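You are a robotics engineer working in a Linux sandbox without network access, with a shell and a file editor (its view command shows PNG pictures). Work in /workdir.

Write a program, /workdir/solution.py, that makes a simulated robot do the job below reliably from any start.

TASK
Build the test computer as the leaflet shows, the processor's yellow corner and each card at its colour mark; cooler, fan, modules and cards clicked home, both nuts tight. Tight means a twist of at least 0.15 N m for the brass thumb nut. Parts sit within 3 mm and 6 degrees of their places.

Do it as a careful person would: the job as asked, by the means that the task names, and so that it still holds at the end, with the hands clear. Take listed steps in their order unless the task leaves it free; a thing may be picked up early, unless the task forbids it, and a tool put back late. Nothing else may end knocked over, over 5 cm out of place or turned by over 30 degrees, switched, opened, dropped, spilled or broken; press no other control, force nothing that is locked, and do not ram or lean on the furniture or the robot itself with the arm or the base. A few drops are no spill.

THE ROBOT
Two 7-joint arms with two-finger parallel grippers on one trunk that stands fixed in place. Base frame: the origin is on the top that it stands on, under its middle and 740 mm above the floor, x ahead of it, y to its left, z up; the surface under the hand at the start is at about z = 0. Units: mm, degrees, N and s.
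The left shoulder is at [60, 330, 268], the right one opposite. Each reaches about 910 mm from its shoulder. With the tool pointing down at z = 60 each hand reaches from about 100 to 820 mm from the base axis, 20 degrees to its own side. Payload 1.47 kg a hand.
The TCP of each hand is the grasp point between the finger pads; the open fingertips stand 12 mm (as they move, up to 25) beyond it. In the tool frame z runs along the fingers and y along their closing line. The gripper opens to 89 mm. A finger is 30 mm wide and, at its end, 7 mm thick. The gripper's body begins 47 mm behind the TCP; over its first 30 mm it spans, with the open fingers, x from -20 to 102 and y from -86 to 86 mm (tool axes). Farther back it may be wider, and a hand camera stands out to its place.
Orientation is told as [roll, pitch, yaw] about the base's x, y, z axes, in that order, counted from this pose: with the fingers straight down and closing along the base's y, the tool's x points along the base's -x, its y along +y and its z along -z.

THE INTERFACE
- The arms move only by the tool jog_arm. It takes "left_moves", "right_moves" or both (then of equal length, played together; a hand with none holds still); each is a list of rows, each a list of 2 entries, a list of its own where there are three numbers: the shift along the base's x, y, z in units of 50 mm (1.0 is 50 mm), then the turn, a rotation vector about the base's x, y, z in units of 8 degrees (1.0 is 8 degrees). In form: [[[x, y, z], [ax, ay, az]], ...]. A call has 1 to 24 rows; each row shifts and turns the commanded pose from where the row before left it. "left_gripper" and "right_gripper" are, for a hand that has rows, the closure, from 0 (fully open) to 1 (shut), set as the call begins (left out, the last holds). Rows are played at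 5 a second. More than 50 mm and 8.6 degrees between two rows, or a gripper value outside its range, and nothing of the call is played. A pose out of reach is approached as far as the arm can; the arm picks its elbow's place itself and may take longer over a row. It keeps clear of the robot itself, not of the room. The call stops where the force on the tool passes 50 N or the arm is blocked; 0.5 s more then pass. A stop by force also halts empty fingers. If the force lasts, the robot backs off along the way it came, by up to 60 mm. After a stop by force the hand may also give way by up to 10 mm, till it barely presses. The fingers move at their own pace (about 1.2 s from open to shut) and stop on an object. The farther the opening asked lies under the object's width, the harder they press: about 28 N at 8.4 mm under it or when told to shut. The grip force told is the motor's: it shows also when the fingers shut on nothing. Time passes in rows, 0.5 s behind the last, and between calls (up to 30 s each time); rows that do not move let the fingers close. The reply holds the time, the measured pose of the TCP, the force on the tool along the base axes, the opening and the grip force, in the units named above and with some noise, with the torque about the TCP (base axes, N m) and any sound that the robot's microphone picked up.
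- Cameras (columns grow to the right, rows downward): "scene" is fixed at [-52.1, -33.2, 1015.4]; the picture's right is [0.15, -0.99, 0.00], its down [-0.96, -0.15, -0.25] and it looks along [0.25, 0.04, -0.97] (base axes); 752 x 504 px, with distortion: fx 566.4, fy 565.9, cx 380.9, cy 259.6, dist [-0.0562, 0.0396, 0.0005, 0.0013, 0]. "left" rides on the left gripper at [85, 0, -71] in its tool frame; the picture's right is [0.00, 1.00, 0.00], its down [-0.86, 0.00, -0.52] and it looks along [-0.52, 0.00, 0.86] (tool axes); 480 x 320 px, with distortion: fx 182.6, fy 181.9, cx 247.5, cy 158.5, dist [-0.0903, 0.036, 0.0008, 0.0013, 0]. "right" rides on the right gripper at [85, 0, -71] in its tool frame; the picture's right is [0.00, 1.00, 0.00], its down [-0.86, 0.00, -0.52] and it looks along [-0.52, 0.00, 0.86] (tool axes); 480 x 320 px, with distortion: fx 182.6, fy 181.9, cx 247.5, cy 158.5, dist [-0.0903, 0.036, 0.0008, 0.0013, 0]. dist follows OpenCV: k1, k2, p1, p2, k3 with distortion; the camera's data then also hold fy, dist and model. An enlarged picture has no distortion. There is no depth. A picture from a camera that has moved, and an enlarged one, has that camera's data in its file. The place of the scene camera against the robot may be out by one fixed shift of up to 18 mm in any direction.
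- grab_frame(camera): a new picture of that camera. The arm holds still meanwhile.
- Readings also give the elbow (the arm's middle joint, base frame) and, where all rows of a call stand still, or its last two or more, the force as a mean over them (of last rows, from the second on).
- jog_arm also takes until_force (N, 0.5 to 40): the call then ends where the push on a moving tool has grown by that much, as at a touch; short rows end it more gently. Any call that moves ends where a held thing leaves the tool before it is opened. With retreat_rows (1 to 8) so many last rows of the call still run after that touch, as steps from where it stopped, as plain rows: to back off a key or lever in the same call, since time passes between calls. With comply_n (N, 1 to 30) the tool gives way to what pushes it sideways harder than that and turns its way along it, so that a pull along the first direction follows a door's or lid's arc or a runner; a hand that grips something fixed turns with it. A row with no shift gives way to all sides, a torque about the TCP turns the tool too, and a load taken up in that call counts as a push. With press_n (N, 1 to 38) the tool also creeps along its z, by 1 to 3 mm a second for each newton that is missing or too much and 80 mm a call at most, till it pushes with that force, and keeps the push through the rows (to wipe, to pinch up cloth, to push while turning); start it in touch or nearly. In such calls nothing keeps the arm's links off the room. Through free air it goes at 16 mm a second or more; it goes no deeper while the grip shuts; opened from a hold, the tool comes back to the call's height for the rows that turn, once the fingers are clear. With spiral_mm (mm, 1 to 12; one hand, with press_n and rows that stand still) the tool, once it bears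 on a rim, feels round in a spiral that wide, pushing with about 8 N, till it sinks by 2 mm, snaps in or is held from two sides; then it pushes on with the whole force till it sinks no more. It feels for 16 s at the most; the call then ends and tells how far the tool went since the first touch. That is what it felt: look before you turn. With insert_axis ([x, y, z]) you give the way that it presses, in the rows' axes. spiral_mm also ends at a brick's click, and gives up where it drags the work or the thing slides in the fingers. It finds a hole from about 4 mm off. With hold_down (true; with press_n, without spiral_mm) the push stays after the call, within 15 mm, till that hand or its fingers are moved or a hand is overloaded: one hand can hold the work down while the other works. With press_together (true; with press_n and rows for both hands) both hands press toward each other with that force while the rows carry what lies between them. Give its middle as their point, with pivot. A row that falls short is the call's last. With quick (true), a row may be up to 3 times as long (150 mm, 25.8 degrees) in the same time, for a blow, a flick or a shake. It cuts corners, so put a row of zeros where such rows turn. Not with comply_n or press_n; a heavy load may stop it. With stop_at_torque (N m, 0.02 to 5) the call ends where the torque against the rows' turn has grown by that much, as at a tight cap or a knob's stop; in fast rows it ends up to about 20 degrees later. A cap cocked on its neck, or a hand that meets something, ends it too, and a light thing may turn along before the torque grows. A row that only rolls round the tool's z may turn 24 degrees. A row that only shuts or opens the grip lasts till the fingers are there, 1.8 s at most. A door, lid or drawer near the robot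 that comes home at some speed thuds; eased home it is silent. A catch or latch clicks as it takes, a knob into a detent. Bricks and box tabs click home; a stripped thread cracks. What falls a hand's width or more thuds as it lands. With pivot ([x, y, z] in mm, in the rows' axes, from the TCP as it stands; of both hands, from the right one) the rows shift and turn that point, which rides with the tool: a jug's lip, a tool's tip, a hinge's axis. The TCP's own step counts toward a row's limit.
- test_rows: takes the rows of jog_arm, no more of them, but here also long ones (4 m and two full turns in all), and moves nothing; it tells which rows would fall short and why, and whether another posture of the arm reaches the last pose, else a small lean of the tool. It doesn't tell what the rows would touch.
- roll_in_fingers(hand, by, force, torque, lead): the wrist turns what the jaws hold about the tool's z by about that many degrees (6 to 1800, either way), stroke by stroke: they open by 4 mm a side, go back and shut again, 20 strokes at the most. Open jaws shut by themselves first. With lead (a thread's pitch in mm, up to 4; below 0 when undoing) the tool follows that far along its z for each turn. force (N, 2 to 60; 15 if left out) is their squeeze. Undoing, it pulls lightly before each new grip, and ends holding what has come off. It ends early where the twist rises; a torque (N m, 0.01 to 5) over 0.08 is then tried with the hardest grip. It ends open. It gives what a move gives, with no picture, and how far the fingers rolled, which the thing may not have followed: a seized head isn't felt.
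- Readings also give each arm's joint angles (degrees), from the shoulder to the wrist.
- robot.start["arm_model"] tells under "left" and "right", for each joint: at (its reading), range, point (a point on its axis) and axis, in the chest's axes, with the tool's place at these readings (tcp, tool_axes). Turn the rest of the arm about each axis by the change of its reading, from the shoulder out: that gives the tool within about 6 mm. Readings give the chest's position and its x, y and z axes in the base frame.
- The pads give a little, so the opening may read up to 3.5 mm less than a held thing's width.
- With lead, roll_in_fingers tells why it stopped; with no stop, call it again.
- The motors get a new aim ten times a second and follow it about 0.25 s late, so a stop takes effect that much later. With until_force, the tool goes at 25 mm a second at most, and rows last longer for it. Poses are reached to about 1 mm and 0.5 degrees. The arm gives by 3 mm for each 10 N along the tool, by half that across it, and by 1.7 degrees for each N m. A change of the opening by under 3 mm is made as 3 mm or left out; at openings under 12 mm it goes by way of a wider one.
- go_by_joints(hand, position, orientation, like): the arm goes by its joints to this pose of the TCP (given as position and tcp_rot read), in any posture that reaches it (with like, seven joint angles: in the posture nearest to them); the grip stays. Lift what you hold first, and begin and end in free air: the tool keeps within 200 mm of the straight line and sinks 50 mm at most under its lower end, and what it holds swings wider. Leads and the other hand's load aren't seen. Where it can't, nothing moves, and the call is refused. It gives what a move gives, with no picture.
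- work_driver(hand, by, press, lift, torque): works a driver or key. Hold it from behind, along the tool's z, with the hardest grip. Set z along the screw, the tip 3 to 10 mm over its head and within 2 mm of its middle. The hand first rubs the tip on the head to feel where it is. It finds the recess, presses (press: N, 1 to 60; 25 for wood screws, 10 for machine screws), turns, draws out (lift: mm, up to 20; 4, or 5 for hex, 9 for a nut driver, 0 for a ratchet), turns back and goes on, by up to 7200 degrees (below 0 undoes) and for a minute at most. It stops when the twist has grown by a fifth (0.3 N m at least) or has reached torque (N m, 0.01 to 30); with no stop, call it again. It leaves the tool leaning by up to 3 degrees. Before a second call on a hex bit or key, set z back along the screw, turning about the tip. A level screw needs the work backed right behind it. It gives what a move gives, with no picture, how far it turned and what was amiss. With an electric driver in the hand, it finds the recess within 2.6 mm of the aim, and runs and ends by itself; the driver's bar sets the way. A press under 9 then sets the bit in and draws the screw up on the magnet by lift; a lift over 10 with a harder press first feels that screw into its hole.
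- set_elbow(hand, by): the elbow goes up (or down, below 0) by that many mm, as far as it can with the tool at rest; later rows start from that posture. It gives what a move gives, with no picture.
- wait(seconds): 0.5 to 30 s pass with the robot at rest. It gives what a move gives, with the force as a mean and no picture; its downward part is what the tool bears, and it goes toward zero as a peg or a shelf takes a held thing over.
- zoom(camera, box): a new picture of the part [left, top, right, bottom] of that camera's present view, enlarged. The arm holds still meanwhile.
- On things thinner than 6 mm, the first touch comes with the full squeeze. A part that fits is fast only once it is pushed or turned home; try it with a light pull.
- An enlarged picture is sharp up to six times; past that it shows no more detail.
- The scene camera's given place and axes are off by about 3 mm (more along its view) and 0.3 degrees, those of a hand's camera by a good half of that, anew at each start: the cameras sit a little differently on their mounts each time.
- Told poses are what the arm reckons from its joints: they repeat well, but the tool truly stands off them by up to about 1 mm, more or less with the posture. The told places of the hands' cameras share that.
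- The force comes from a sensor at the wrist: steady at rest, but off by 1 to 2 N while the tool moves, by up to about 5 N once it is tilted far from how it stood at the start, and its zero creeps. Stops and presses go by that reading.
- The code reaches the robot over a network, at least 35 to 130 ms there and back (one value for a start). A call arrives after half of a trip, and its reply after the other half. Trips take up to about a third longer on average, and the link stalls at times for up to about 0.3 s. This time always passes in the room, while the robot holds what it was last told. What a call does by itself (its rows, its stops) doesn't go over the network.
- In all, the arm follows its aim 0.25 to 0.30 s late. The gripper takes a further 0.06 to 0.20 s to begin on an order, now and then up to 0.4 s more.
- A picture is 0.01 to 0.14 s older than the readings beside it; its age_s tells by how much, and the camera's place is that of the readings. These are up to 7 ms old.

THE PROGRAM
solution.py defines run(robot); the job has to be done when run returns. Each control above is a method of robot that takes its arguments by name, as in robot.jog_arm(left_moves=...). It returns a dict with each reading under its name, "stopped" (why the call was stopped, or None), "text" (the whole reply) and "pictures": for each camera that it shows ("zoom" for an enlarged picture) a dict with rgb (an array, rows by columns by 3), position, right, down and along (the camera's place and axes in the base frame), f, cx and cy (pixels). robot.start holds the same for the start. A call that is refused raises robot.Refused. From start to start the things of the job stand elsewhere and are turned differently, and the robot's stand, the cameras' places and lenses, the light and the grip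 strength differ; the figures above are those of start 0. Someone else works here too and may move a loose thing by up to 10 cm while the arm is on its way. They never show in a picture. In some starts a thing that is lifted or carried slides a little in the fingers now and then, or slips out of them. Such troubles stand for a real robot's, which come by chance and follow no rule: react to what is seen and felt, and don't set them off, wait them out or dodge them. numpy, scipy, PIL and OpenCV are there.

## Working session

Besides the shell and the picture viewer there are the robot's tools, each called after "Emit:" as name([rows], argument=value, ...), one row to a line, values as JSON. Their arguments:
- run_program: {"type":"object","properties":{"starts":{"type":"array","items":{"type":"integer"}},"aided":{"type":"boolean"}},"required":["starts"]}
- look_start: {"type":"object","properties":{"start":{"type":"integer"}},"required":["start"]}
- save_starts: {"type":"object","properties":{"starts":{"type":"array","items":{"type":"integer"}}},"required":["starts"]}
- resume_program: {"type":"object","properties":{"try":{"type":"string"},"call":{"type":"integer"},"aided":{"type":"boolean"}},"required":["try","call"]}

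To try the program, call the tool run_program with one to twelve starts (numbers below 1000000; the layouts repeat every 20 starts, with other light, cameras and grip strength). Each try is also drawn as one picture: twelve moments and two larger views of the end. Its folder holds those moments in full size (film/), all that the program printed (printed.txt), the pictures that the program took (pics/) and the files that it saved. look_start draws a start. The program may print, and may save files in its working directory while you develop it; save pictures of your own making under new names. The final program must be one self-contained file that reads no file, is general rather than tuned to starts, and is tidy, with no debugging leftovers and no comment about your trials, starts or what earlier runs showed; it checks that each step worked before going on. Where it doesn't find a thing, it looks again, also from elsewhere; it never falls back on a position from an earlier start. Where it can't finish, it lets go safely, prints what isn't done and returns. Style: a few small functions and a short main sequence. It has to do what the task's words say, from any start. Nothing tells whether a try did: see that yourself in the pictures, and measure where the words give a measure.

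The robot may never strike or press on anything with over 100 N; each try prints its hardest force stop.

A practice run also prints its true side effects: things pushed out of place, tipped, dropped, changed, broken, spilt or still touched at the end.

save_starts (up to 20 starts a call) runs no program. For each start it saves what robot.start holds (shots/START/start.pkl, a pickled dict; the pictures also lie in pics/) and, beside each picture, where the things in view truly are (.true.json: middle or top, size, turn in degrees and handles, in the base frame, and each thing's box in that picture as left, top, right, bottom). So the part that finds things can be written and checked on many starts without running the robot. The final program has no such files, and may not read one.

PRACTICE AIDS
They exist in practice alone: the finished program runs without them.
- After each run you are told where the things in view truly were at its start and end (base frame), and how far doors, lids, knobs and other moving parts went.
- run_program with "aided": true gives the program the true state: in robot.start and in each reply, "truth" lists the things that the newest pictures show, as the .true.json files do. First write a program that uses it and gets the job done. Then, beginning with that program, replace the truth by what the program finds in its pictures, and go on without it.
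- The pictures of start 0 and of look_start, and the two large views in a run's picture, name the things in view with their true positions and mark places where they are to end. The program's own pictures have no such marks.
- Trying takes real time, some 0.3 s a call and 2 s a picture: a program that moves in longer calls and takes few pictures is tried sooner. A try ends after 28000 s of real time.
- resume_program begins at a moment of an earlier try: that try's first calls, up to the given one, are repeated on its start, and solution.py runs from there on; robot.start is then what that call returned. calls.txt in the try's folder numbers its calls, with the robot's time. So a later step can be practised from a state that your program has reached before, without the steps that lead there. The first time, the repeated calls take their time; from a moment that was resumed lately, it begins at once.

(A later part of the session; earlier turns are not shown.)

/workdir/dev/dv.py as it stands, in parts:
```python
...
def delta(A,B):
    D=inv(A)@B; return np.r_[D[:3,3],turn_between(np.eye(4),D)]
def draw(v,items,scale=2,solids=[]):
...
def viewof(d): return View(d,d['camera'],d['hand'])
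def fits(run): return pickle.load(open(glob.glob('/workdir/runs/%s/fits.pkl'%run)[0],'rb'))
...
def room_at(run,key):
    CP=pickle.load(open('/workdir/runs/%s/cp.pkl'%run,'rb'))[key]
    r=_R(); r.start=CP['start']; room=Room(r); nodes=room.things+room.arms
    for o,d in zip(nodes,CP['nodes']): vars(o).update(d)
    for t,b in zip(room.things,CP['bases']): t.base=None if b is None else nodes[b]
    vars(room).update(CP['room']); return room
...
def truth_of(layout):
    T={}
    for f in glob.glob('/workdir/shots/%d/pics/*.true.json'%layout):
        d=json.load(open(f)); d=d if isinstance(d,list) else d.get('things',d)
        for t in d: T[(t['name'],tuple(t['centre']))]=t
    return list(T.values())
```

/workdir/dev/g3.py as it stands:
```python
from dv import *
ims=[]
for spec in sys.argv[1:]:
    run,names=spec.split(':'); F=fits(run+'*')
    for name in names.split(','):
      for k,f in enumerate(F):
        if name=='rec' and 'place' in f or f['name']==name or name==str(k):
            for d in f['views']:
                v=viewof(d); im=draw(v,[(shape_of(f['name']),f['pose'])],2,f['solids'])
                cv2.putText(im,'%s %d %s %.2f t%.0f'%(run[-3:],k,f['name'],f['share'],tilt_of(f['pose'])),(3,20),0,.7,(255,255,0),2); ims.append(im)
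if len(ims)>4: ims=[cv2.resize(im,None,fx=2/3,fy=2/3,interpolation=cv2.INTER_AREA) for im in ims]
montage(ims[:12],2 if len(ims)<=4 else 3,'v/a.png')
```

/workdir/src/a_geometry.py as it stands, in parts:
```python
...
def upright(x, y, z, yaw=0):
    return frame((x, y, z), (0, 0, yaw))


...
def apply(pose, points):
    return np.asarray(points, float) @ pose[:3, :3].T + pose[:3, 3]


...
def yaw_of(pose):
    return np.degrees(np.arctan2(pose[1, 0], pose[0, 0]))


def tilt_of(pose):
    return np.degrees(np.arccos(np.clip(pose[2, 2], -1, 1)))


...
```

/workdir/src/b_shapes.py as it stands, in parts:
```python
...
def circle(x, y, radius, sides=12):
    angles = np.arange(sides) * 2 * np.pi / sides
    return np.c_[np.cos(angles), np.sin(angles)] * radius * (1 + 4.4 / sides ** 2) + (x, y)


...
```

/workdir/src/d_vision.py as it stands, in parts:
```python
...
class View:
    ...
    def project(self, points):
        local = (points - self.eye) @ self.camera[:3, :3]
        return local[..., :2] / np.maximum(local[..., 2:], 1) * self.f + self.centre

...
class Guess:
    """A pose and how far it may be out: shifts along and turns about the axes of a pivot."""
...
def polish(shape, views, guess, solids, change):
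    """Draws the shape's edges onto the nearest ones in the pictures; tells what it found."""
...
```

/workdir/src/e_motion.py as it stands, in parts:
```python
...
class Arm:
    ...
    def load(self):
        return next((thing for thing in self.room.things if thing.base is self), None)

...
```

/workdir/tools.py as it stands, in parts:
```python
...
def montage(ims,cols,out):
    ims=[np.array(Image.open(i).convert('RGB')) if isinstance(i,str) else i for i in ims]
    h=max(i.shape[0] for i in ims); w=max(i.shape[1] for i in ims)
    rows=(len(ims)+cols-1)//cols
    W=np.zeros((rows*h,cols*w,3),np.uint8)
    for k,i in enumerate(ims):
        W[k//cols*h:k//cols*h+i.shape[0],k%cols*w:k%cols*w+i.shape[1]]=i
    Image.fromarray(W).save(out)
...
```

View /workdir/v/a.png

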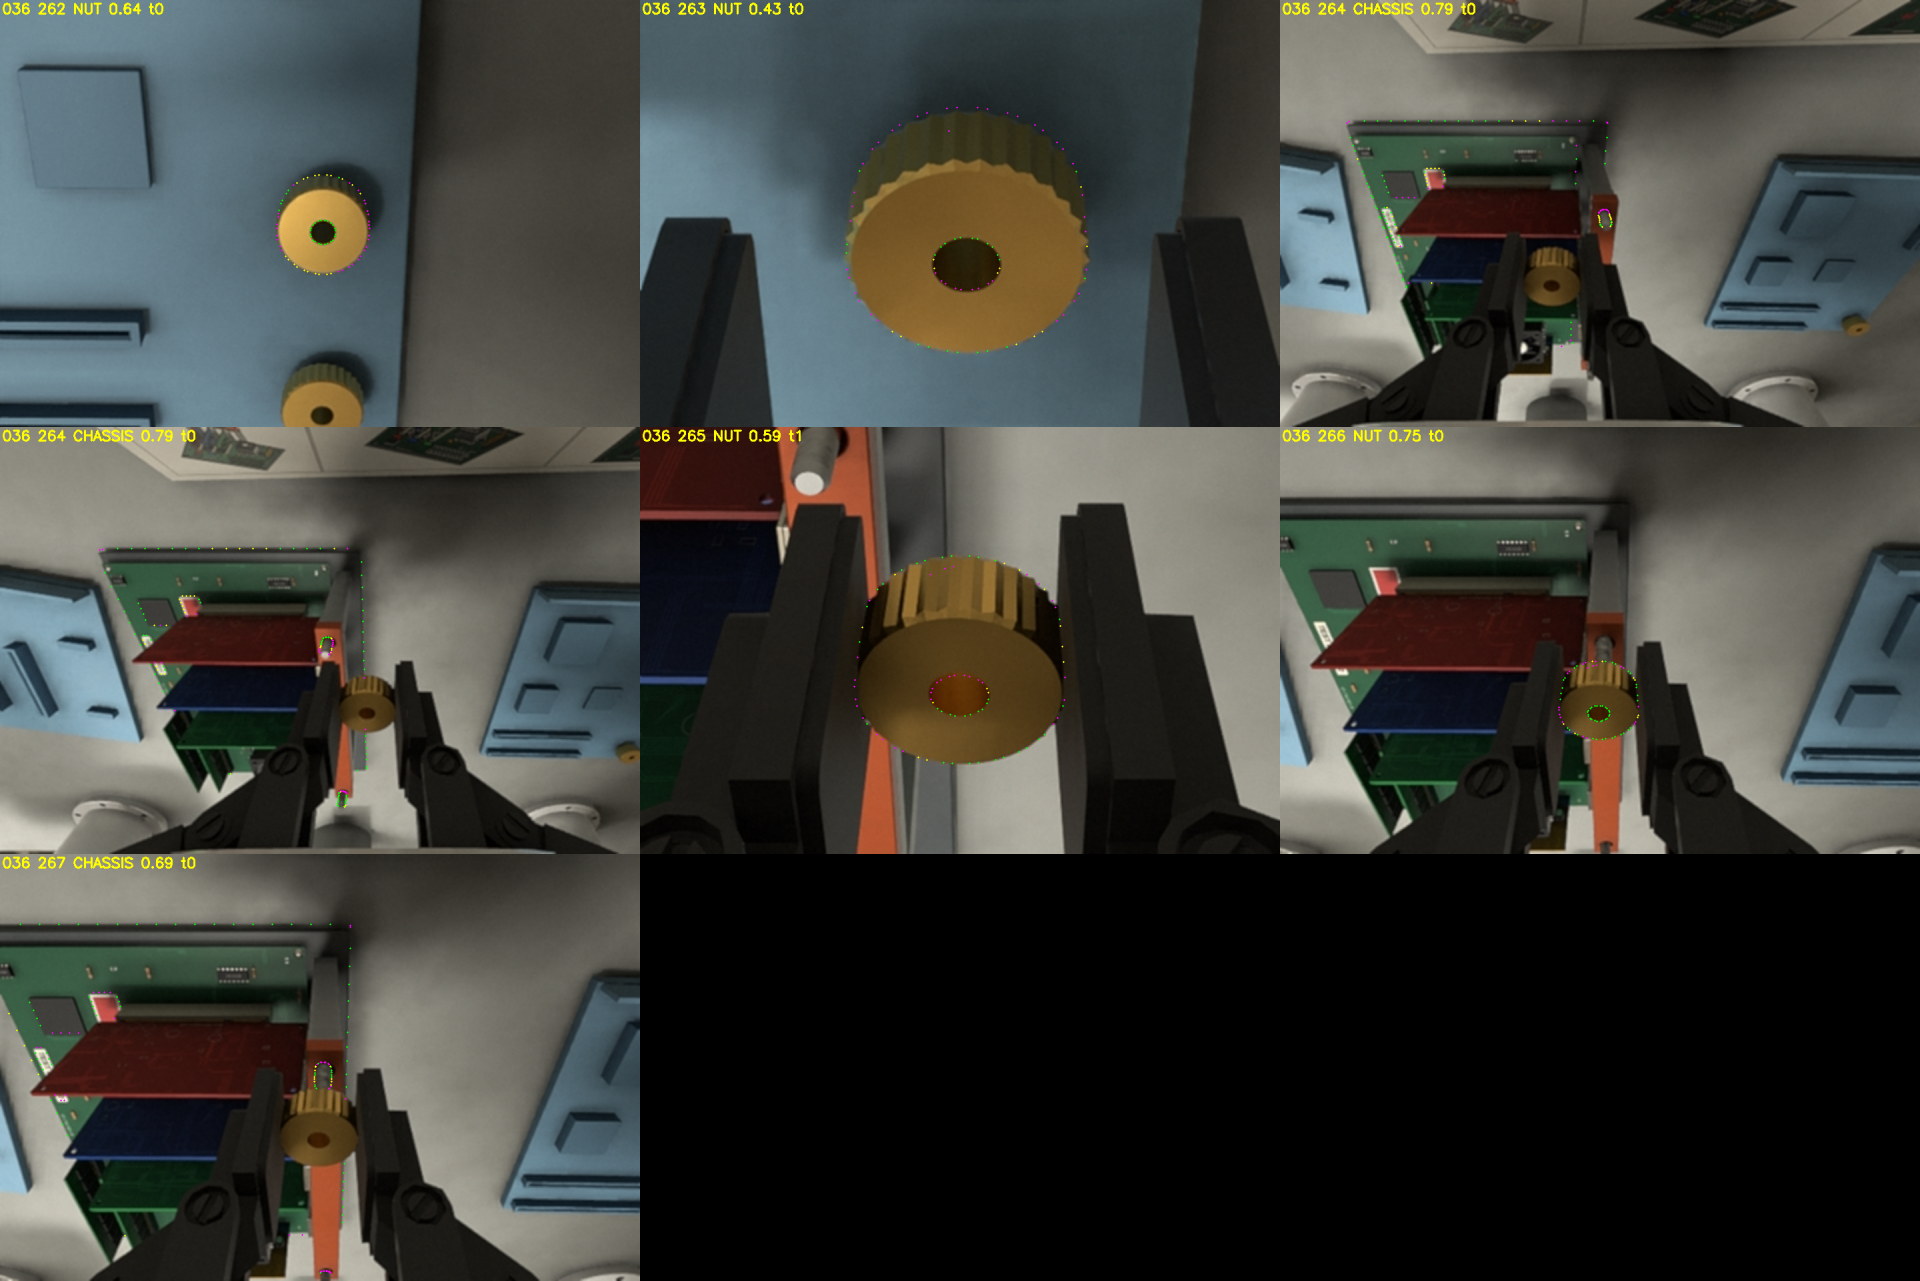

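```bash
cd /workdir/dev; cat > q1.py <<'EOF'
from dv import *
F=fits('036*')
for k,f in enumerate(F):
    if f['name']=='CHASSIS' and k>8:
        v=f['views'][0]; p=f['pose']
        print(k,f['n'],'%.2f'%f['share'],len(f['views']),p[:3,3],'%.2f'%yaw_of(p),'tilt %.2f'%tilt_of(p),'cam',v['camera'][:3,3].round(),'stud',apply(p,(*STUDS[0],118)))
print([t for t in truth_of(2) if 'chassis' in t['name']])
room=room_at('036_start42',10)
for a in room.arms: print(a.side,delta(a.told_mount,a.mount), (a.mount-a.told_mount)[:3,3])
EOF
python3 q1.py
```

```text
28 14 0.71 1 [334.03  67.49  -0.08] -179.19 tilt 0.02 cam [ 433. -352.  572.] stud [455.86 -21.51 117.95]
29 14 0.77 1 [336.15  68.09  -0.1 ] -179.19 tilt 0.01 cam [433. 353. 570.] stud [457.99 -20.91 117.92]
50 52 0.70 2 [334.71  66.94  -0.38] -179.16 tilt 0.03 cam [369.  66. 240.] stud [456.58 -21.96 117.69]
53 56 0.73 1 [334.54  66.79  -0.45] -179.16 tilt 0.03 cam [368.  39. 133.] stud [456.4  -22.09 117.64]
54 73 0.71 2 [334.35  66.73  -0.54] -179.13 tilt 0.04 cam [368.  65. 241.] stud [456.25 -22.09 117.55]
59 105 0.82 1 [336.05  67.92  -0.58] -179.16 tilt 0.04 cam [433. 354. 570.] stud [457.89 -20.97 117.51]
60 105 0.82 1 [336.07  67.94  -0.62] -179.17 tilt 0.04 cam [433. 354. 570.] stud [457.89 -20.98 117.48]
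80 148 0.66 2 [334.46  66.77  -0.72] -179.13 tilt 0.04 cam [368.  66. 251.] stud [456.34 -22.05 117.39]
83 152 0.94 1 [334.5   66.61  -0.81] -179.12 tilt 0.06 cam [367.  39. 147.] stud [456.38 -22.18 117.33]
86 187 0.66 2 [334.54  66.67  -0.87] -179.11 tilt 0.06 cam [368.  64. 241.] stud [456.42 -22.11 117.27]
89 191 0.91 1 [334.55  66.63  -0.91] -179.10 tilt 0.06 cam [367.  39. 175.] stud [456.45 -22.13 117.23]
94 226 0.91 2 [332.97  66.99  -0.93] -179.16 tilt 0.06 cam [189. 130. 267.] stud [454.77 -21.91 117.2 ]
95 229 0.81 1 [333.3   67.03  -0.91] -179.15 tilt 0.06 cam [212. 131. 157.] stud [455.1  -21.85 117.24]
100 263 0.82 2 [335.15  68.1   -0.73] -179.07 tilt 0.07 cam [351. 157. 249.] stud [457.07 -20.61 117.43]
101 266 0.61 1 [335.05  68.12  -0.67] -179.08 tilt 0.06 cam [352. 134. 139.] stud [456.97 -20.62 117.47]
102 282 0.81 1 [335.89  68.06  -0.7 ] -179.14 tilt 0.06 cam [433. 353. 570.] stud [457.73 -20.79 117.44]
103 282 0.81 1 [335.9   68.05  -0.73] -179.14 tilt 0.06 cam [433. 353. 570.] stud [457.73 -20.81 117.41]
117 300 0.85 2 [335.08  67.94  -0.57] -179.07 tilt 0.06 cam [352. 159. 249.] stud [457.02 -20.76 117.58]
118 303 0.69 1 [335.08  67.81  -0.54] -179.06 tilt 0.06 cam [352. 134. 139.] stud [457.04 -20.86 117.61]
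123 337 0.86 2 [335.27  67.91  -0.44] -179.07 tilt 0.06 cam [351. 182. 245.] stud [457.21 -20.79 117.71]
124 340 0.53 1 [335.19  67.79  -0.41] -179.05 tilt 0.06 cam [351. 158. 135.] stud [457.16 -20.87 117.73]
125 352 0.85 1 [335.84  67.96  -0.45] -179.13 tilt 0.06 cam [432. 353. 570.] stud [457.69 -20.87 117.69]
126 352 0.86 1 [335.85  67.95  -0.49] -179.14 tilt 0.06 cam [432. 353. 570.] stud [457.69 -20.9  117.65]
139 369 0.82 2 [335.21  67.85  -0.4 ] -179.08 tilt 0.06 cam [351. 182. 245.] stud [457.13 -20.87 117.74]
140 372 0.69 1 [335.15  67.77  -0.36] -179.07 tilt 0.06 cam [351. 157. 135.] stud [457.09 -20.94 117.78]
141 384 0.84 1 [336.04  68.26  -0.4 ] -179.15 tilt 0.06 cam [433. 353. 570.] stud [457.86 -20.62 117.73]
142 384 0.83 1 [336.05  68.25  -0.44] -179.15 tilt 0.06 cam [433. 353. 570.] stud [457.86 -20.63 117.69]
155 401 0.82 2 [335.29  68.03  -0.38] -179.07 tilt 0.06 cam [352. 182. 245.] stud [457.23 -20.68 117.76]
156 404 0.67 1 [335.21  67.86  -0.32] -179.06 tilt 0.06 cam [351. 157. 134.] stud [457.16 -20.82 117.81]
157 416 0.84 1 [336.41  67.93  -0.36] -179.14 tilt 0.06 cam [433. 352. 570.] stud [458.25 -20.92 117.78]
158 416 0.84 1 [336.42  67.92  -0.4 ] -179.14 tilt 0.06 cam [433. 352. 570.] stud [458.25 -20.94 117.74]
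171 433 0.79 2 [335.2   67.89  -0.33] -179.05 tilt 0.06 cam [352. 181. 245.] stud [457.16 -20.78 117.82]
172 436 0.71 1 [335.13  67.85  -0.29] -179.05 tilt 0.06 cam [351. 157. 136.] stud [457.1  -20.82 117.85]
173 448 0.84 1 [336.09  67.85  -0.32] -179.15 tilt 0.06 cam [433. 353. 570.] stud [457.91 -21.02 117.82]
174 448 0.84 1 [336.1   67.84  -0.35] -179.15 tilt 0.06 cam [433. 353. 570.] stud [457.91 -21.05 117.78]
187 465 0.80 2 [335.16  68.01  -0.33] -179.08 tilt 0.06 cam [353. 182. 244.] stud [457.07 -20.72 117.81]
188 468 0.67 1 [335.12  67.73  -0.28] -179.06 tilt 0.06 cam [352. 158. 134.] stud [457.06 -20.95 117.87]
189 480 0.83 1 [336.    67.8   -0.32] -179.15 tilt 0.06 cam [433. 353. 570.] stud [457.81 -21.07 117.83]
190 480 0.83 1 [336.01  67.79  -0.36] -179.16 tilt 0.06 cam [433. 353. 570.] stud [457.81 -21.1  117.79]
203 497 0.82 2 [335.29  67.85  -0.29] -179.06 tilt 0.06 cam [353. 182. 244.] stud [457.23 -20.84 117.87]
204 500 0.66 1 [335.16  67.77  -0.26] -179.05 tilt 0.06 cam [352. 158. 134.] stud [457.12 -20.89 117.89]
205 512 0.84 1 [336.08  67.79  -0.29] -179.13 tilt 0.06 cam [433. 353. 570.] stud [457.92 -21.04 117.86]
206 512 0.84 1 [336.09  67.77  -0.33] -179.14 tilt 0.06 cam [433. 353. 570.] stud [457.92 -21.07 117.82]
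220 529 0.87 2 [335.24  68.02  -0.31] -179.05 tilt 0.07 cam [352. 182. 258.] stud [457.19 -20.64 117.85]
221 532 0.70 1 [335.2   67.77  -0.27] -179.04 tilt 0.06 cam [351. 158. 148.] stud [457.18 -20.85 117.89]
226 569 0.88 2 [331.72  67.14  -0.24] -179.08 tilt 0.06 cam [403. 136. 288.] stud [453.63 -21.57 117.93]
227 572 0.86 1 [331.99  67.17  -0.25] -179.08 tilt 0.07 cam [424. 136. 185.] stud [453.89 -21.54 117.93]
230 603 0.85 1 [336.28  68.1   -0.3 ] -179.13 tilt 0.07 cam [433. 353. 570.] stud [458.11 -20.72 117.87]
231 603 0.86 1 [336.34  68.11  -0.35] -179.15 tilt 0.07 cam [433. 353. 570.] stud [458.13 -20.76 117.82]
245 632 0.88 2 [332.01  67.25  -0.3 ] -179.10 tilt 0.07 cam [363. 137. 288.] stud [453.9  -21.49 117.87]
246 635 0.89 1 [332.14  67.19  -0.26] -179.09 tilt 0.07 cam [384. 136. 185.] stud [454.01 -21.54 117.93]
251 674 0.85 2 [331.93  67.32  -0.27] -179.05 tilt 0.08 cam [319. 134. 289.] stud [453.87 -21.31 117.93]
252 677 0.76 1 [332.07  67.39  -0.28] -179.03 tilt 0.07 cam [343. 134. 185.] stud [454.04 -21.2  117.91]
255 709 0.78 2 [334.9   67.7   -0.28] -179.05 tilt 0.07 cam [469.   7. 240.] stud [456.83 -20.95 117.9 ]
258 713 0.74 1 [334.85  67.65  -0.3 ] -179.05 tilt 0.08 cam [472. -18. 225.] stud [456.78 -21.   117.88]
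259 768 0.80 2 [334.99  67.59  -0.29] -179.03 tilt 0.08 cam [470.   4. 240.] stud [456.95 -21.03 117.9 ]
264 799 0.79 2 [336.07  66.36  -0.41] -179.16 tilt 0.08 cam [545.   3. 243.] stud [457.83 -22.52 117.78]
267 803 0.69 1 [336.09  66.34  -0.41] -179.17 tilt 0.08 cam [549. -23. 227.] stud [457.83 -22.57 117.78]
268 834 0.79 1 [336.09  68.    -0.45] -179.12 tilt 0.08 cam [432. 352. 570.] stud [457.9  -20.82 117.74]
269 834 0.79 1 [336.1   68.04  -0.47] -179.12 tilt 0.08 cam [432. 352. 570.] stud [457.91 -20.78 117.71]
275 843 0.77 2 [336.03  66.47  -0.54] -179.15 tilt 0.08 cam [548.   3. 243.] stud [457.79 -22.41 117.65]
278 847 0.73 1 [336.03  66.32  -0.54] -179.16 tilt 0.08 cam [548. -24. 229.] stud [457.78 -22.58 117.65]
279 878 0.79 1 [336.18  67.91  -0.57] -179.14 tilt 0.09 cam [432. 352. 570.] stud [457.95 -20.96 117.62]
280 878 0.79 1 [336.19  67.95  -0.59] -179.14 tilt 0.09 cam [432. 352. 570.] stud [457.95 -20.93 117.6 ]
286 887 0.77 2 [336.26  66.5   -0.65] -179.23 tilt 0.09 cam [547.   2. 244.] stud [457.89 -22.58 117.53]
289 891 0.76 1 [336.36  66.53  -0.63] -179.21 tilt 0.09 cam [547. -24. 231.] stud [458.01 -22.53 117.54]
290 918 0.81 1 [336.12  67.9   -0.65] -179.15 tilt 0.09 cam [432. 352. 570.] stud [457.86 -21.02 117.52]
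291 918 0.82 1 [336.11  67.93  -0.67] -179.15 tilt 0.09 cam [432. 352. 570.] stud [457.85 -21.   117.51]
297 927 0.77 2 [335.67  66.61  -0.64] -179.16 tilt 0.10 cam [547.   2. 245.] stud [457.39 -22.36 117.53]
300 931 0.69 1 [335.67  66.42  -0.63] -179.17 tilt 0.10 cam [546. -24. 231.] stud [457.37 -22.57 117.54]
301 958 0.81 1 [336.28  67.85  -0.66] -179.10 tilt 0.11 cam [433. 352. 570.] stud [458.08 -21.   117.51]
302 958 0.80 1 [336.31  67.87  -0.68] -179.10 tilt 0.11 cam [433. 352. 570.] stud [458.1  -20.98 117.5 ]
308 967 0.79 2 [335.91  66.5   -0.75] -179.15 tilt 0.11 cam [546.   2. 246.] stud [457.63 -22.46 117.42]
311 971 0.67 1 [335.98  66.49  -0.74] -179.15 tilt 0.11 cam [546. -24. 231.] stud [457.69 -22.48 117.44]
312 1000 0.82 1 [336.07  67.85  -0.76] -179.12 tilt 0.11 cam [433. 352. 570.] stud [457.83 -21.05 117.41]
313 1000 0.82 1 [336.06  67.87  -0.78] -179.12 tilt 0.11 cam [433. 352. 570.] stud [457.83 -21.03 117.39]
319 1009 0.78 2 [336.31  66.46  -0.8 ] -179.20 tilt 0.12 cam [547.   2. 246.] stud [457.95 -22.64 117.35]
322 1013 0.72 1 [336.27  66.43  -0.78] -179.20 tilt 0.12 cam [548. -25. 231.] stud [457.9  -22.67 117.38]
323 1042 0.81 1 [336.42  67.71  -0.81] -179.10 tilt 0.12 cam [433. 352. 570.] stud [458.2  -21.19 117.35]
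324 1042 0.82 1 [336.43  67.73  -0.82] -179.10 tilt 0.12 cam [433. 352. 570.] stud [458.21 -21.17 117.34]
330 1051 0.76 2 [336.29  66.63  -0.82] -179.14 tilt 0.13 cam [548.   3. 246.] stud [458.   -22.37 117.33]
333 1055 0.67 1 [336.18  66.55  -0.79] -179.14 tilt 0.13 cam [546. -24. 231.] stud [457.88 -22.46 117.36]
[{'name': 'test computer chassis', 'centre': [333.0, 66.0, 59.0], 'size': [284.0, 210.0, 118.0], 'yaw': -179.0, 'tilt': 0, 'foot_top_z': [0.0, 118.0], 'box': [145, -5, 271, 154]}]
right [ 2.73 -1.53 -3.55  0.    0.    0.  ] [ 3.15  2.72 -2.24]
left [-2.21 -3.31  0.82  0.   -0.   -0.  ] [ 2.41 -2.21  2.41]
```

```bash
cd /workdir; head -12 runs/036_start42/printed.txt | cut -c1-200; python3 dev/g3.py 036:0,1
```

```text
== 0 processor call 0
  fit#0 FINGERS 0.86 [-3.15 -2.72  2.24  0.   -0.   -0.  ]
  fit#1 FINGERS 0.80 [-2.41  2.21 -2.41 -0.   -0.    0.  ]
  #5 3s go_ r  p[378.1, -332.2, 425.9] r[2.6, -0.5, -94.3] F[0.1, -0.1, 0.2] g88.8/0 [35, -33, -22, 112, -13, 97, -71] 
  #6 5s go_ r  p[344.7, -349.8, 499.5] r[0.0, 0.0, 179.8] F[0.1, 0.1, -0.4] g88.8/0 [-4, -27, 0, 96, 0, 111, -4] 
  #7 9s go_ l  p[344.9, 350.4, 500.0] r[0.2, 0.0, -179.7] F[-0.1, -0.4, 0.0] g88.8/0 [-4, -26, 0, 96, 0, 111, -4] 
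  fit#2 ? 0.24 [ 1.01  2.62 -0.01 -0.    0.    0.66]
  fit#3 ? 0.19 [ 0.12  0.06  0.    0.   -0.   -0.13]
  fit#4 ? 0.88 [-0.51 -2.95 -0.01  0.    0.    0.54]
  fit#5 ? 0.18 [-0.5   9.7   0.   -0.   -0.   -2.52]
  fit#6 CHASSIS 0.76 [-0.28 -0.78 -0.03  0.   -0.01  0.2 ]
  fit#7 CHASSIS 0.77 [-0.01 -0.04 -0.03  0.   -0.01  0.01]
```

View /workdir/v/a.png

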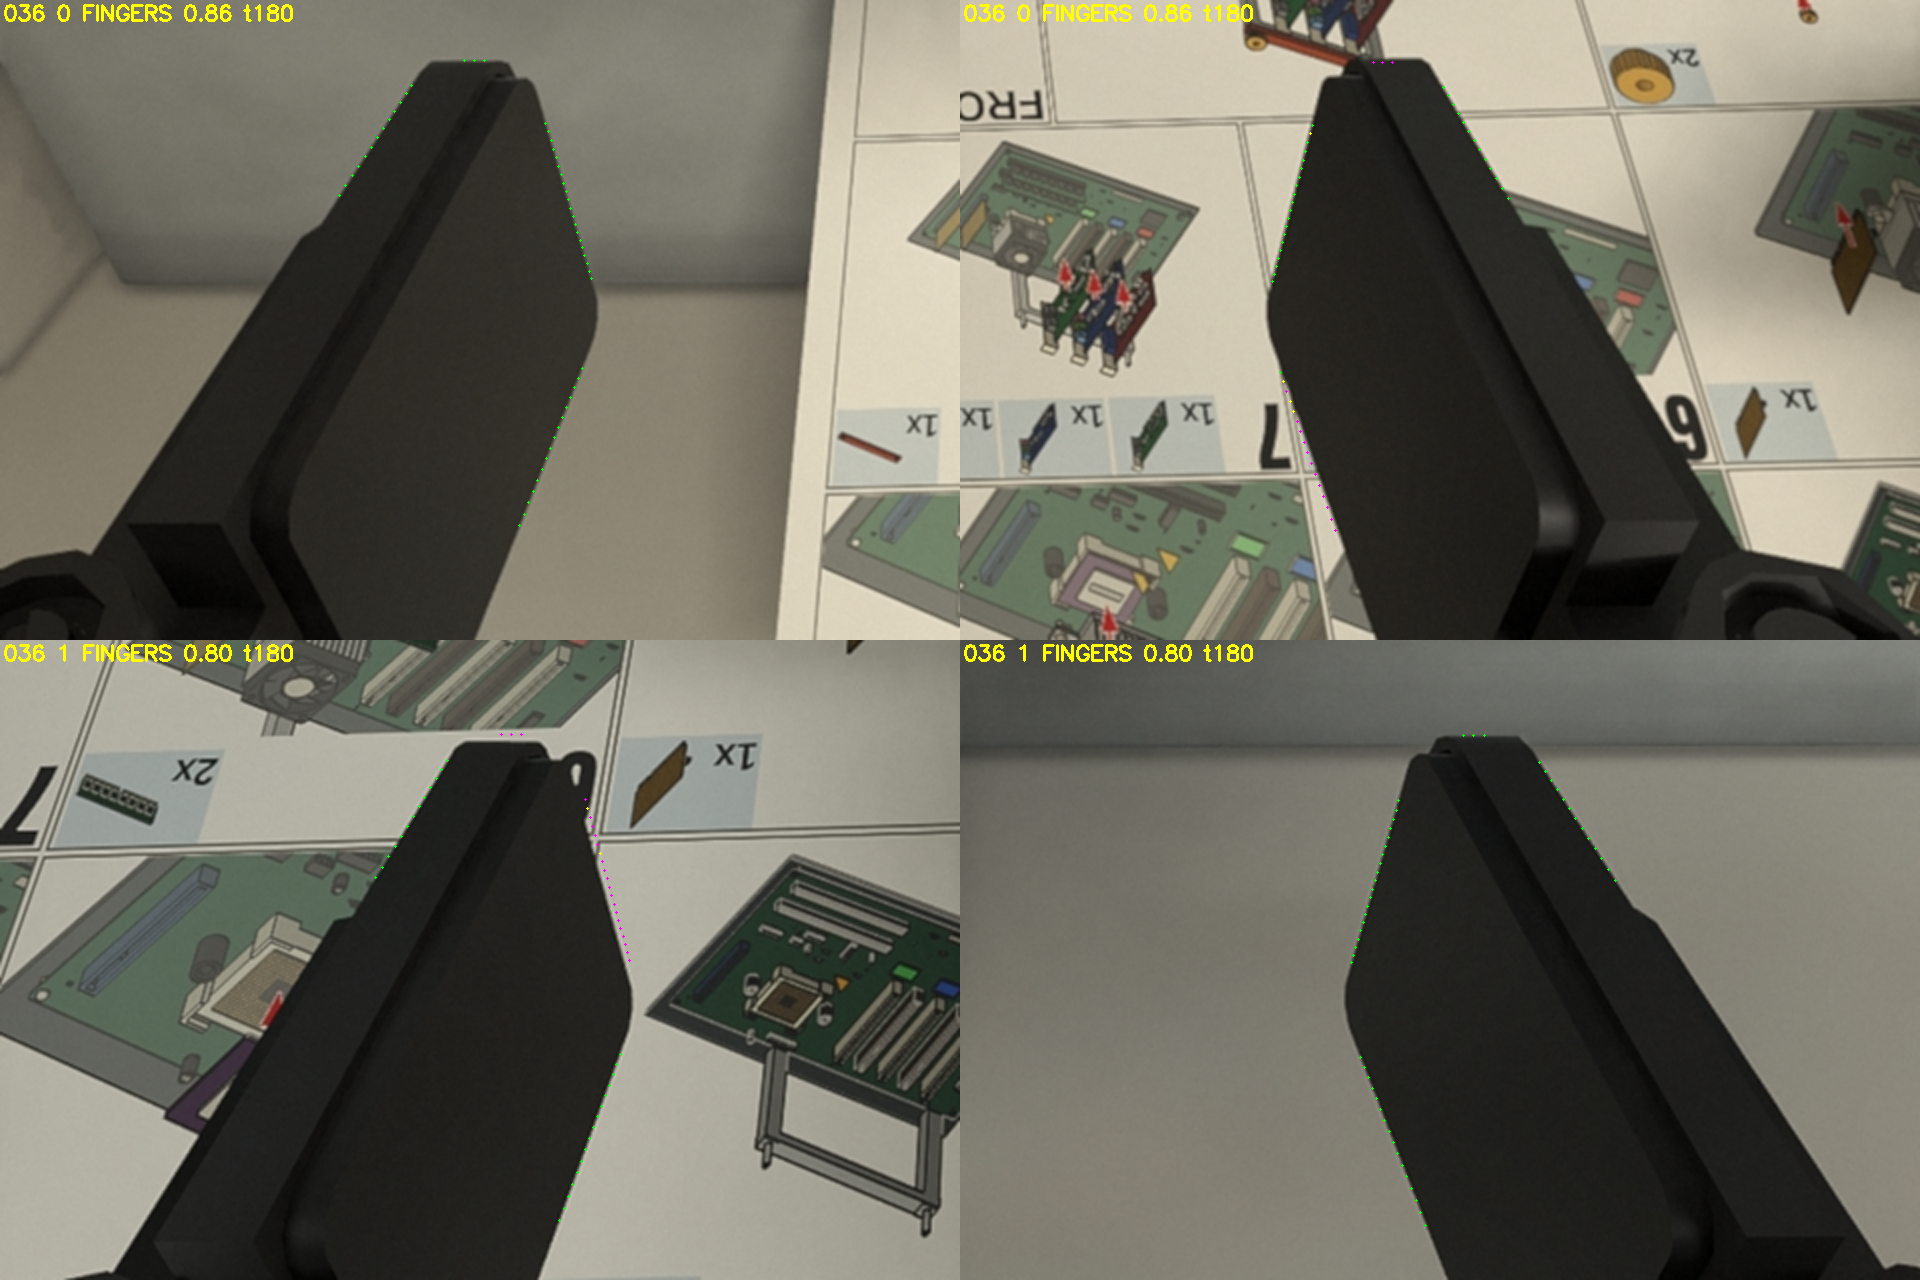

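```bash
cd /workdir/dev; ls ../runs/*/fits.pkl; cat > q2.py <<'EOF'
from dv import *
for run in sorted(glob.glob('/workdir/runs/03[0456]*/fits.pkl')):
    F=pickle.load(open(run,'rb'))
    for f in F[:2]:
        if f['name']!='FINGERS': continue
        views=[viewof(d) for d in f['views']]; out=[]
        for v in views: v.hand=[]
        for rot in (0.01,0.3,1):
            m=fit(FINGERS,views,Guess(f['prior'],f['prior'],(2,2,2,rot,rot,rot)),[])
            for _ in range(2): m=polish(FINGERS,views,Guess(m.pose,m.pose,(2,2,2,rot,rot,rot)),[],np.zeros(6))
            out.append('%.2f %s'%(m.share,delta(f['prior'],m.pose)))
        print(run[14:-9],*out)
EOF
python3 q2.py
```

```text
../runs/012_start3/fits.pkl
../runs/013_start3/fits.pkl
../runs/014_start14/fits.pkl
../runs/016_start14/fits.pkl
../runs/017_start14/fits.pkl
../runs/018_start14/fits.pkl
../runs/023_start14/fits.pkl
../runs/024_start14/fits.pkl
../runs/025_start14/fits.pkl
../runs/027_start20/fits.pkl
../runs/027_start21/fits.pkl
../runs/027_start22/fits.pkl
../runs/027_start26/fits.pkl
../runs/028_start40/fits.pkl
../runs/028_start44/fits.pkl
../runs/029_start40/fits.pkl
../runs/030_start40/fits.pkl
../runs/030_start41/fits.pkl
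../runs/030_start42/fits.pkl
../runs/030_start43/fits.pkl
../runs/030_start44/fits.pkl
../runs/030_start45/fits.pkl
../runs/034_start100/fits.pkl
../runs/034_start104/fits.pkl
../runs/035_start100/fits.pkl
../runs/035_start101/fits.pkl
../runs/035_start102/fits.pkl
../runs/035_start103/fits.pkl
../runs/035_start104/fits.pkl
../runs/035_start105/fits.pkl
../runs/035_start106/fits.pkl
../runs/035_start107/fits.pkl
../runs/035_start108/fits.pkl
../runs/035_start109/fits.pkl
../runs/036_start42/fits.pkl
030_start40 0.90 [-0.9   1.11  0.33 -0.   -0.    0.  ] 1.00 [-0.94  1.07  0.33 -0.1  -0.04 -0.02] 1.00 [-0.95  1.03  0.33 -0.16 -0.12 -0.08]
030_start40 0.75 [ 3.25  1.86 -1.75  0.   -0.    0.  ] 0.80 [ 3.24  1.82 -1.53  0.14 -0.02 -0.06] 0.80 [ 3.24  1.85 -1.53  0.19 -0.05 -0.02]
030_start41 1.00 [ 0.07 -0.16 -1.61 -0.   -0.    0.  ] 1.00 [ 0.05 -0.2  -1.61 -0.08 -0.02 -0.02] 1.00 [ 0.05 -0.21 -1.61 -0.11 -0.05 -0.05]
030_start41 0.97 [-2.91 -2.11  0.99 -0.   -0.    0.  ] 0.97 [-2.88 -2.15  0.99 -0.11 -0.04 -0.01] 0.97 [-2.88 -2.18  0.99 -0.16 -0.1  -0.06]
030_start42 0.86 [-3.16 -2.73  2.26  0.   -0.   -0.  ] 1.00 [-3.06 -2.7   2.29  0.11 -0.11 -0.11] 1.00 [-3.06 -2.71  2.29  0.1  -0.37 -0.13]
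030_start42 0.79 [-2.41  2.22 -2.42 -0.   -0.    0.  ] 0.98 [-2.39  2.15 -2.86  0.29 -0.07 -0.12] 0.98 [-2.39  2.18 -2.86  0.35 -0.23 -0.05]
030_start43 1.00 [-1.23  0.44 -0.76 -0.   -0.    0.  ] 1.00 [-1.24  0.41 -0.76 -0.09 -0.15  0.02] 1.00 [-1.24  0.39 -0.76 -0.12 -0.46 -0.02]
030_start43 1.00 [ 2.88 -0.46 -4.49 -0.   -0.    0.  ] 1.00 [ 2.88 -0.44 -4.49  0.02 -0.06  0.04] 1.00 [ 2.88 -0.43 -4.49  0.03 -0.15  0.06]
030_start44 0.98 [-2.92 -0.52  0.99 -0.   -0.    0.  ] 0.98 [-2.94 -0.55  0.95 -0.15 -0.03  0.  ] 0.98 [-2.94 -0.57  0.95 -0.19 -0.09 -0.03]
030_start44 0.88 [ 1.42  0.01 -0.9   0.   -0.   -0.  ] 0.89 [ 1.42  0.02 -0.92  0.09 -0.05 -0.02] 0.90 [ 1.42  0.03 -0.92  0.11 -0.14  0.  ]
030_start45 0.92 [-0.46  0.17  0.7  -0.   -0.    0.  ] 0.92 [-0.46  0.18  0.65 -0.08 -0.04  0.05] 0.92 [-0.46  0.18  0.65 -0.1  -0.12  0.04]
030_start45 0.93 [-1.86  1.1  -1.68 -0.   -0.    0.  ] 1.00 [-1.78  1.09 -1.68 -0.02 -0.09  0.1 ] 0.99 [-1.79  1.13 -1.68  0.05 -0.31  0.16]
034_start100 0.99 [-0.54  0.84 -1.64  0.   -0.   -0.  ] 0.99 [-0.54  0.84 -1.64  0.03 -0.03 -0.02] 0.99 [-0.54  0.84 -1.64  0.03 -0.07 -0.02]
034_start100 0.72 [ 1.56 -0.16 -2.49 -0.   -0.    0.  ] 0.94 [ 1.64 -0.25 -2.99  0.3  -0.15 -0.13] 0.94 [ 1.61 -0.16 -2.99  0.45 -0.49  0.  ]
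034_start104 0.99 [-0.35 -0.24  2.4   0.    0.   -0.  ] 0.99 [-0.34 -0.27  2.41  0.04  0.02 -0.12] 0.99 [-0.34 -0.28  2.41  0.02  0.07 -0.14]
034_start104 0.96 [-1.38  0.63  2.17  0.   -0.   -0.  ] 1.00 [-1.38  0.63  2.23  0.13 -0.1  -0.09] 1.00 [-1.38  0.64  2.23  0.14 -0.31 -0.08]
035_start100 0.99 [-0.54  0.84 -1.64  0.   -0.   -0.  ] 0.99 [-0.54  0.84 -1.64  0.03 -0.03 -0.02] 0.99 [-0.54  0.84 -1.64  0.03 -0.07 -0.02]
035_start100 0.72 [ 1.57 -0.16 -2.5  -0.   -0.    0.  ] 0.94 [ 1.65 -0.26 -3.    0.29 -0.15 -0.13] 0.93 [ 1.62 -0.16 -3.    0.45 -0.49  0.  ]
035_start101 0.78 [-0.65 -0.27  0.83 -0.   -0.    0.  ] 1.00 [-0.65 -0.27  1.02 -0.2  -0.1   0.04] 1.00 [-0.65 -0.29  1.02 -0.24 -0.27  0.  ]
035_start101 0.93 [ 1.34  0.96 -2.   -0.   -0.    0.  ] 0.94 [ 1.36  0.97 -1.98 -0.02 -0.03  0.07] 0.94 [ 1.36  0.99 -1.98 -0.   -0.09  0.09]
035_start102 0.78 [-0.21 -0.91  0.36 -0.   -0.    0.  ] 1.00 [-0.2  -0.9   0.14 -0.22 -0.01  0.04] 1.00 [-0.21 -0.95  0.14 -0.29 -0.02 -0.03]
035_start102 1.00 [ 1.   -0.3  -0.44  0.   -0.   -0.  ] 1.00 [ 1.   -0.29 -0.44  0.03 -0.05 -0.01] 1.00 [ 1.   -0.28 -0.43  0.03 -0.14  0.  ]
035_start103 0.96 [ 1.01  0.45 -2.59 -0.   -0.    0.  ] 0.97 [ 0.99  0.41 -2.58 -0.13 -0.1   0.02] 0.97 [ 1.    0.4  -2.58 -0.15 -0.28 -0.01]
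035_start103 0.96 [-1.06 -0.    2.23  0.   -0.   -0.  ] 0.94 [-1.07  0.05  2.19  0.2   0.    0.03] 0.94 [-1.08  0.09  2.2   0.27  0.01  0.11]
035_start104 0.99 [-0.35 -0.24  2.4   0.    0.   -0.  ] 0.99 [-0.34 -0.27  2.41  0.04  0.02 -0.12] 0.99 [-0.34 -0.28  2.41  0.02  0.06 -0.14]
035_start104 0.91 [-1.46  0.69  2.23  0.   -0.   -0.  ] 1.00 [-1.46  0.68  2.32  0.15 -0.09 -0.09] 1.00 [-1.46  0.69  2.32  0.16 -0.26 -0.07]
035_start105 0.88 [-0.11 -1.63  2.35  0.    0.   -0.  ] 0.85 [-0.09 -1.64  2.4   0.06  0.04 -0.06] 0.85 [-0.09 -1.64  2.4   0.05  0.13 -0.07]
035_start105 0.73 [-0.28 -1.13  1.75  0.   -0.   -0.  ] 0.92 [-0.26 -1.2   2.17  0.25 -0.07 -0.15] 0.93 [-0.26 -1.19  2.17  0.28 -0.21 -0.11]
035_start106 0.75 [-1.61 -1.17  0.29 -0.   -0.    0.  ] 0.95 [-1.61 -1.1   0.11 -0.09 -0.01  0.19] 0.95 [-1.61 -1.08  0.11 -0.06 -0.04  0.23]
035_start106 0.96 [ 0.02  0.09 -2.62  0.   -0.   -0.  ] 0.97 [ 0.01  0.16 -2.65  0.17 -0.13  0.08] 0.95 [ 0.    0.2  -2.64  0.24 -0.38  0.16]
035_start107 0.94 [-0.04 -0.43 -1.75  0.   -0.   -0.  ] 0.95 [-0.01 -0.43 -1.75  0.04 -0.07 -0.07] 0.95 [-0.01 -0.43 -1.75  0.03 -0.18 -0.08]
035_start107 0.95 [-0.68 -1.51 -3.54 -0.   -0.    0.  ] 0.96 [-0.67 -1.46 -3.53  0.02 -0.07  0.19] 0.96 [-0.67 -1.43 -3.53  0.07 -0.19  0.25]
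035_start108 0.88 [-1.79 -0.59 -0.64  0.    0.   -0.  ] 0.89 [-1.78 -0.61 -0.63  0.03  0.02 -0.1 ] 0.90 [-1.78 -0.62 -0.63  0.    0.05 -0.13]
035_start108 0.96 [ 1.77 -0.28 -2.31  0.   -0.   -0.  ] 0.95 [ 1.75 -0.27 -2.3   0.08 -0.08 -0.1 ] 0.95 [ 1.76 -0.29 -2.3   0.05 -0.25 -0.13]
035_start109 0.95 [-1.19  0.32  3.5  -0.   -0.    0.  ] 0.94 [-1.19  0.3   3.5  -0.05 -0.07 -0.05] 0.94 [-1.19  0.27  3.49 -0.1  -0.25 -0.09]
035_start109 0.90 [-1.14 -0.87 -2.09  0.   -0.   -0.  ] 0.96 [-1.19 -0.83 -2.15  0.19 -0.1  -0.03] 0.96 [-1.18 -0.8  -2.15  0.24 -0.29  0.02]
036_start42 0.86 [-3.16 -2.73  2.26  0.   -0.   -0.  ] 1.00 [-3.06 -2.7   2.29  0.11 -0.11 -0.11] 1.00 [-3.06 -2.71  2.29  0.1  -0.37 -0.13]
036_start42 0.79 [-2.41  2.22 -2.42 -0.   -0.    0.  ] 0.98 [-2.39  2.15 -2.86  0.29 -0.07 -0.12] 0.98 [-2.39  2.18 -2.86  0.35 -0.23 -0.05]
```

```bash
cd /workdir/dev; cat > q3.py <<'EOF'
from dv import *
F=fits('036*'); ims=[]
for k in 264,267:
    f=F[k]; v=viewof(f['views'][-1 if k==267 else 0])
    for pose in f['pose'],upright(333.3,66,0,-179.1):
        im=draw(v,[(CHASSIS,pose)],4,f['solids'])
        for s in STUDS:
            for p in circle(*s,2,12): cv2.circle(im,tuple(np.round((v.project(apply(pose,(*p,118)))+.5)*4-.5).astype(int).tolist()),1,(255,0,0),-1)
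        ims.append(im[(300 if k==264 else 150):,:1160][:640])
montage(ims,2,'/workdir/v/a.png')
EOF
python3 q3.py
```

```text
(no output)
```

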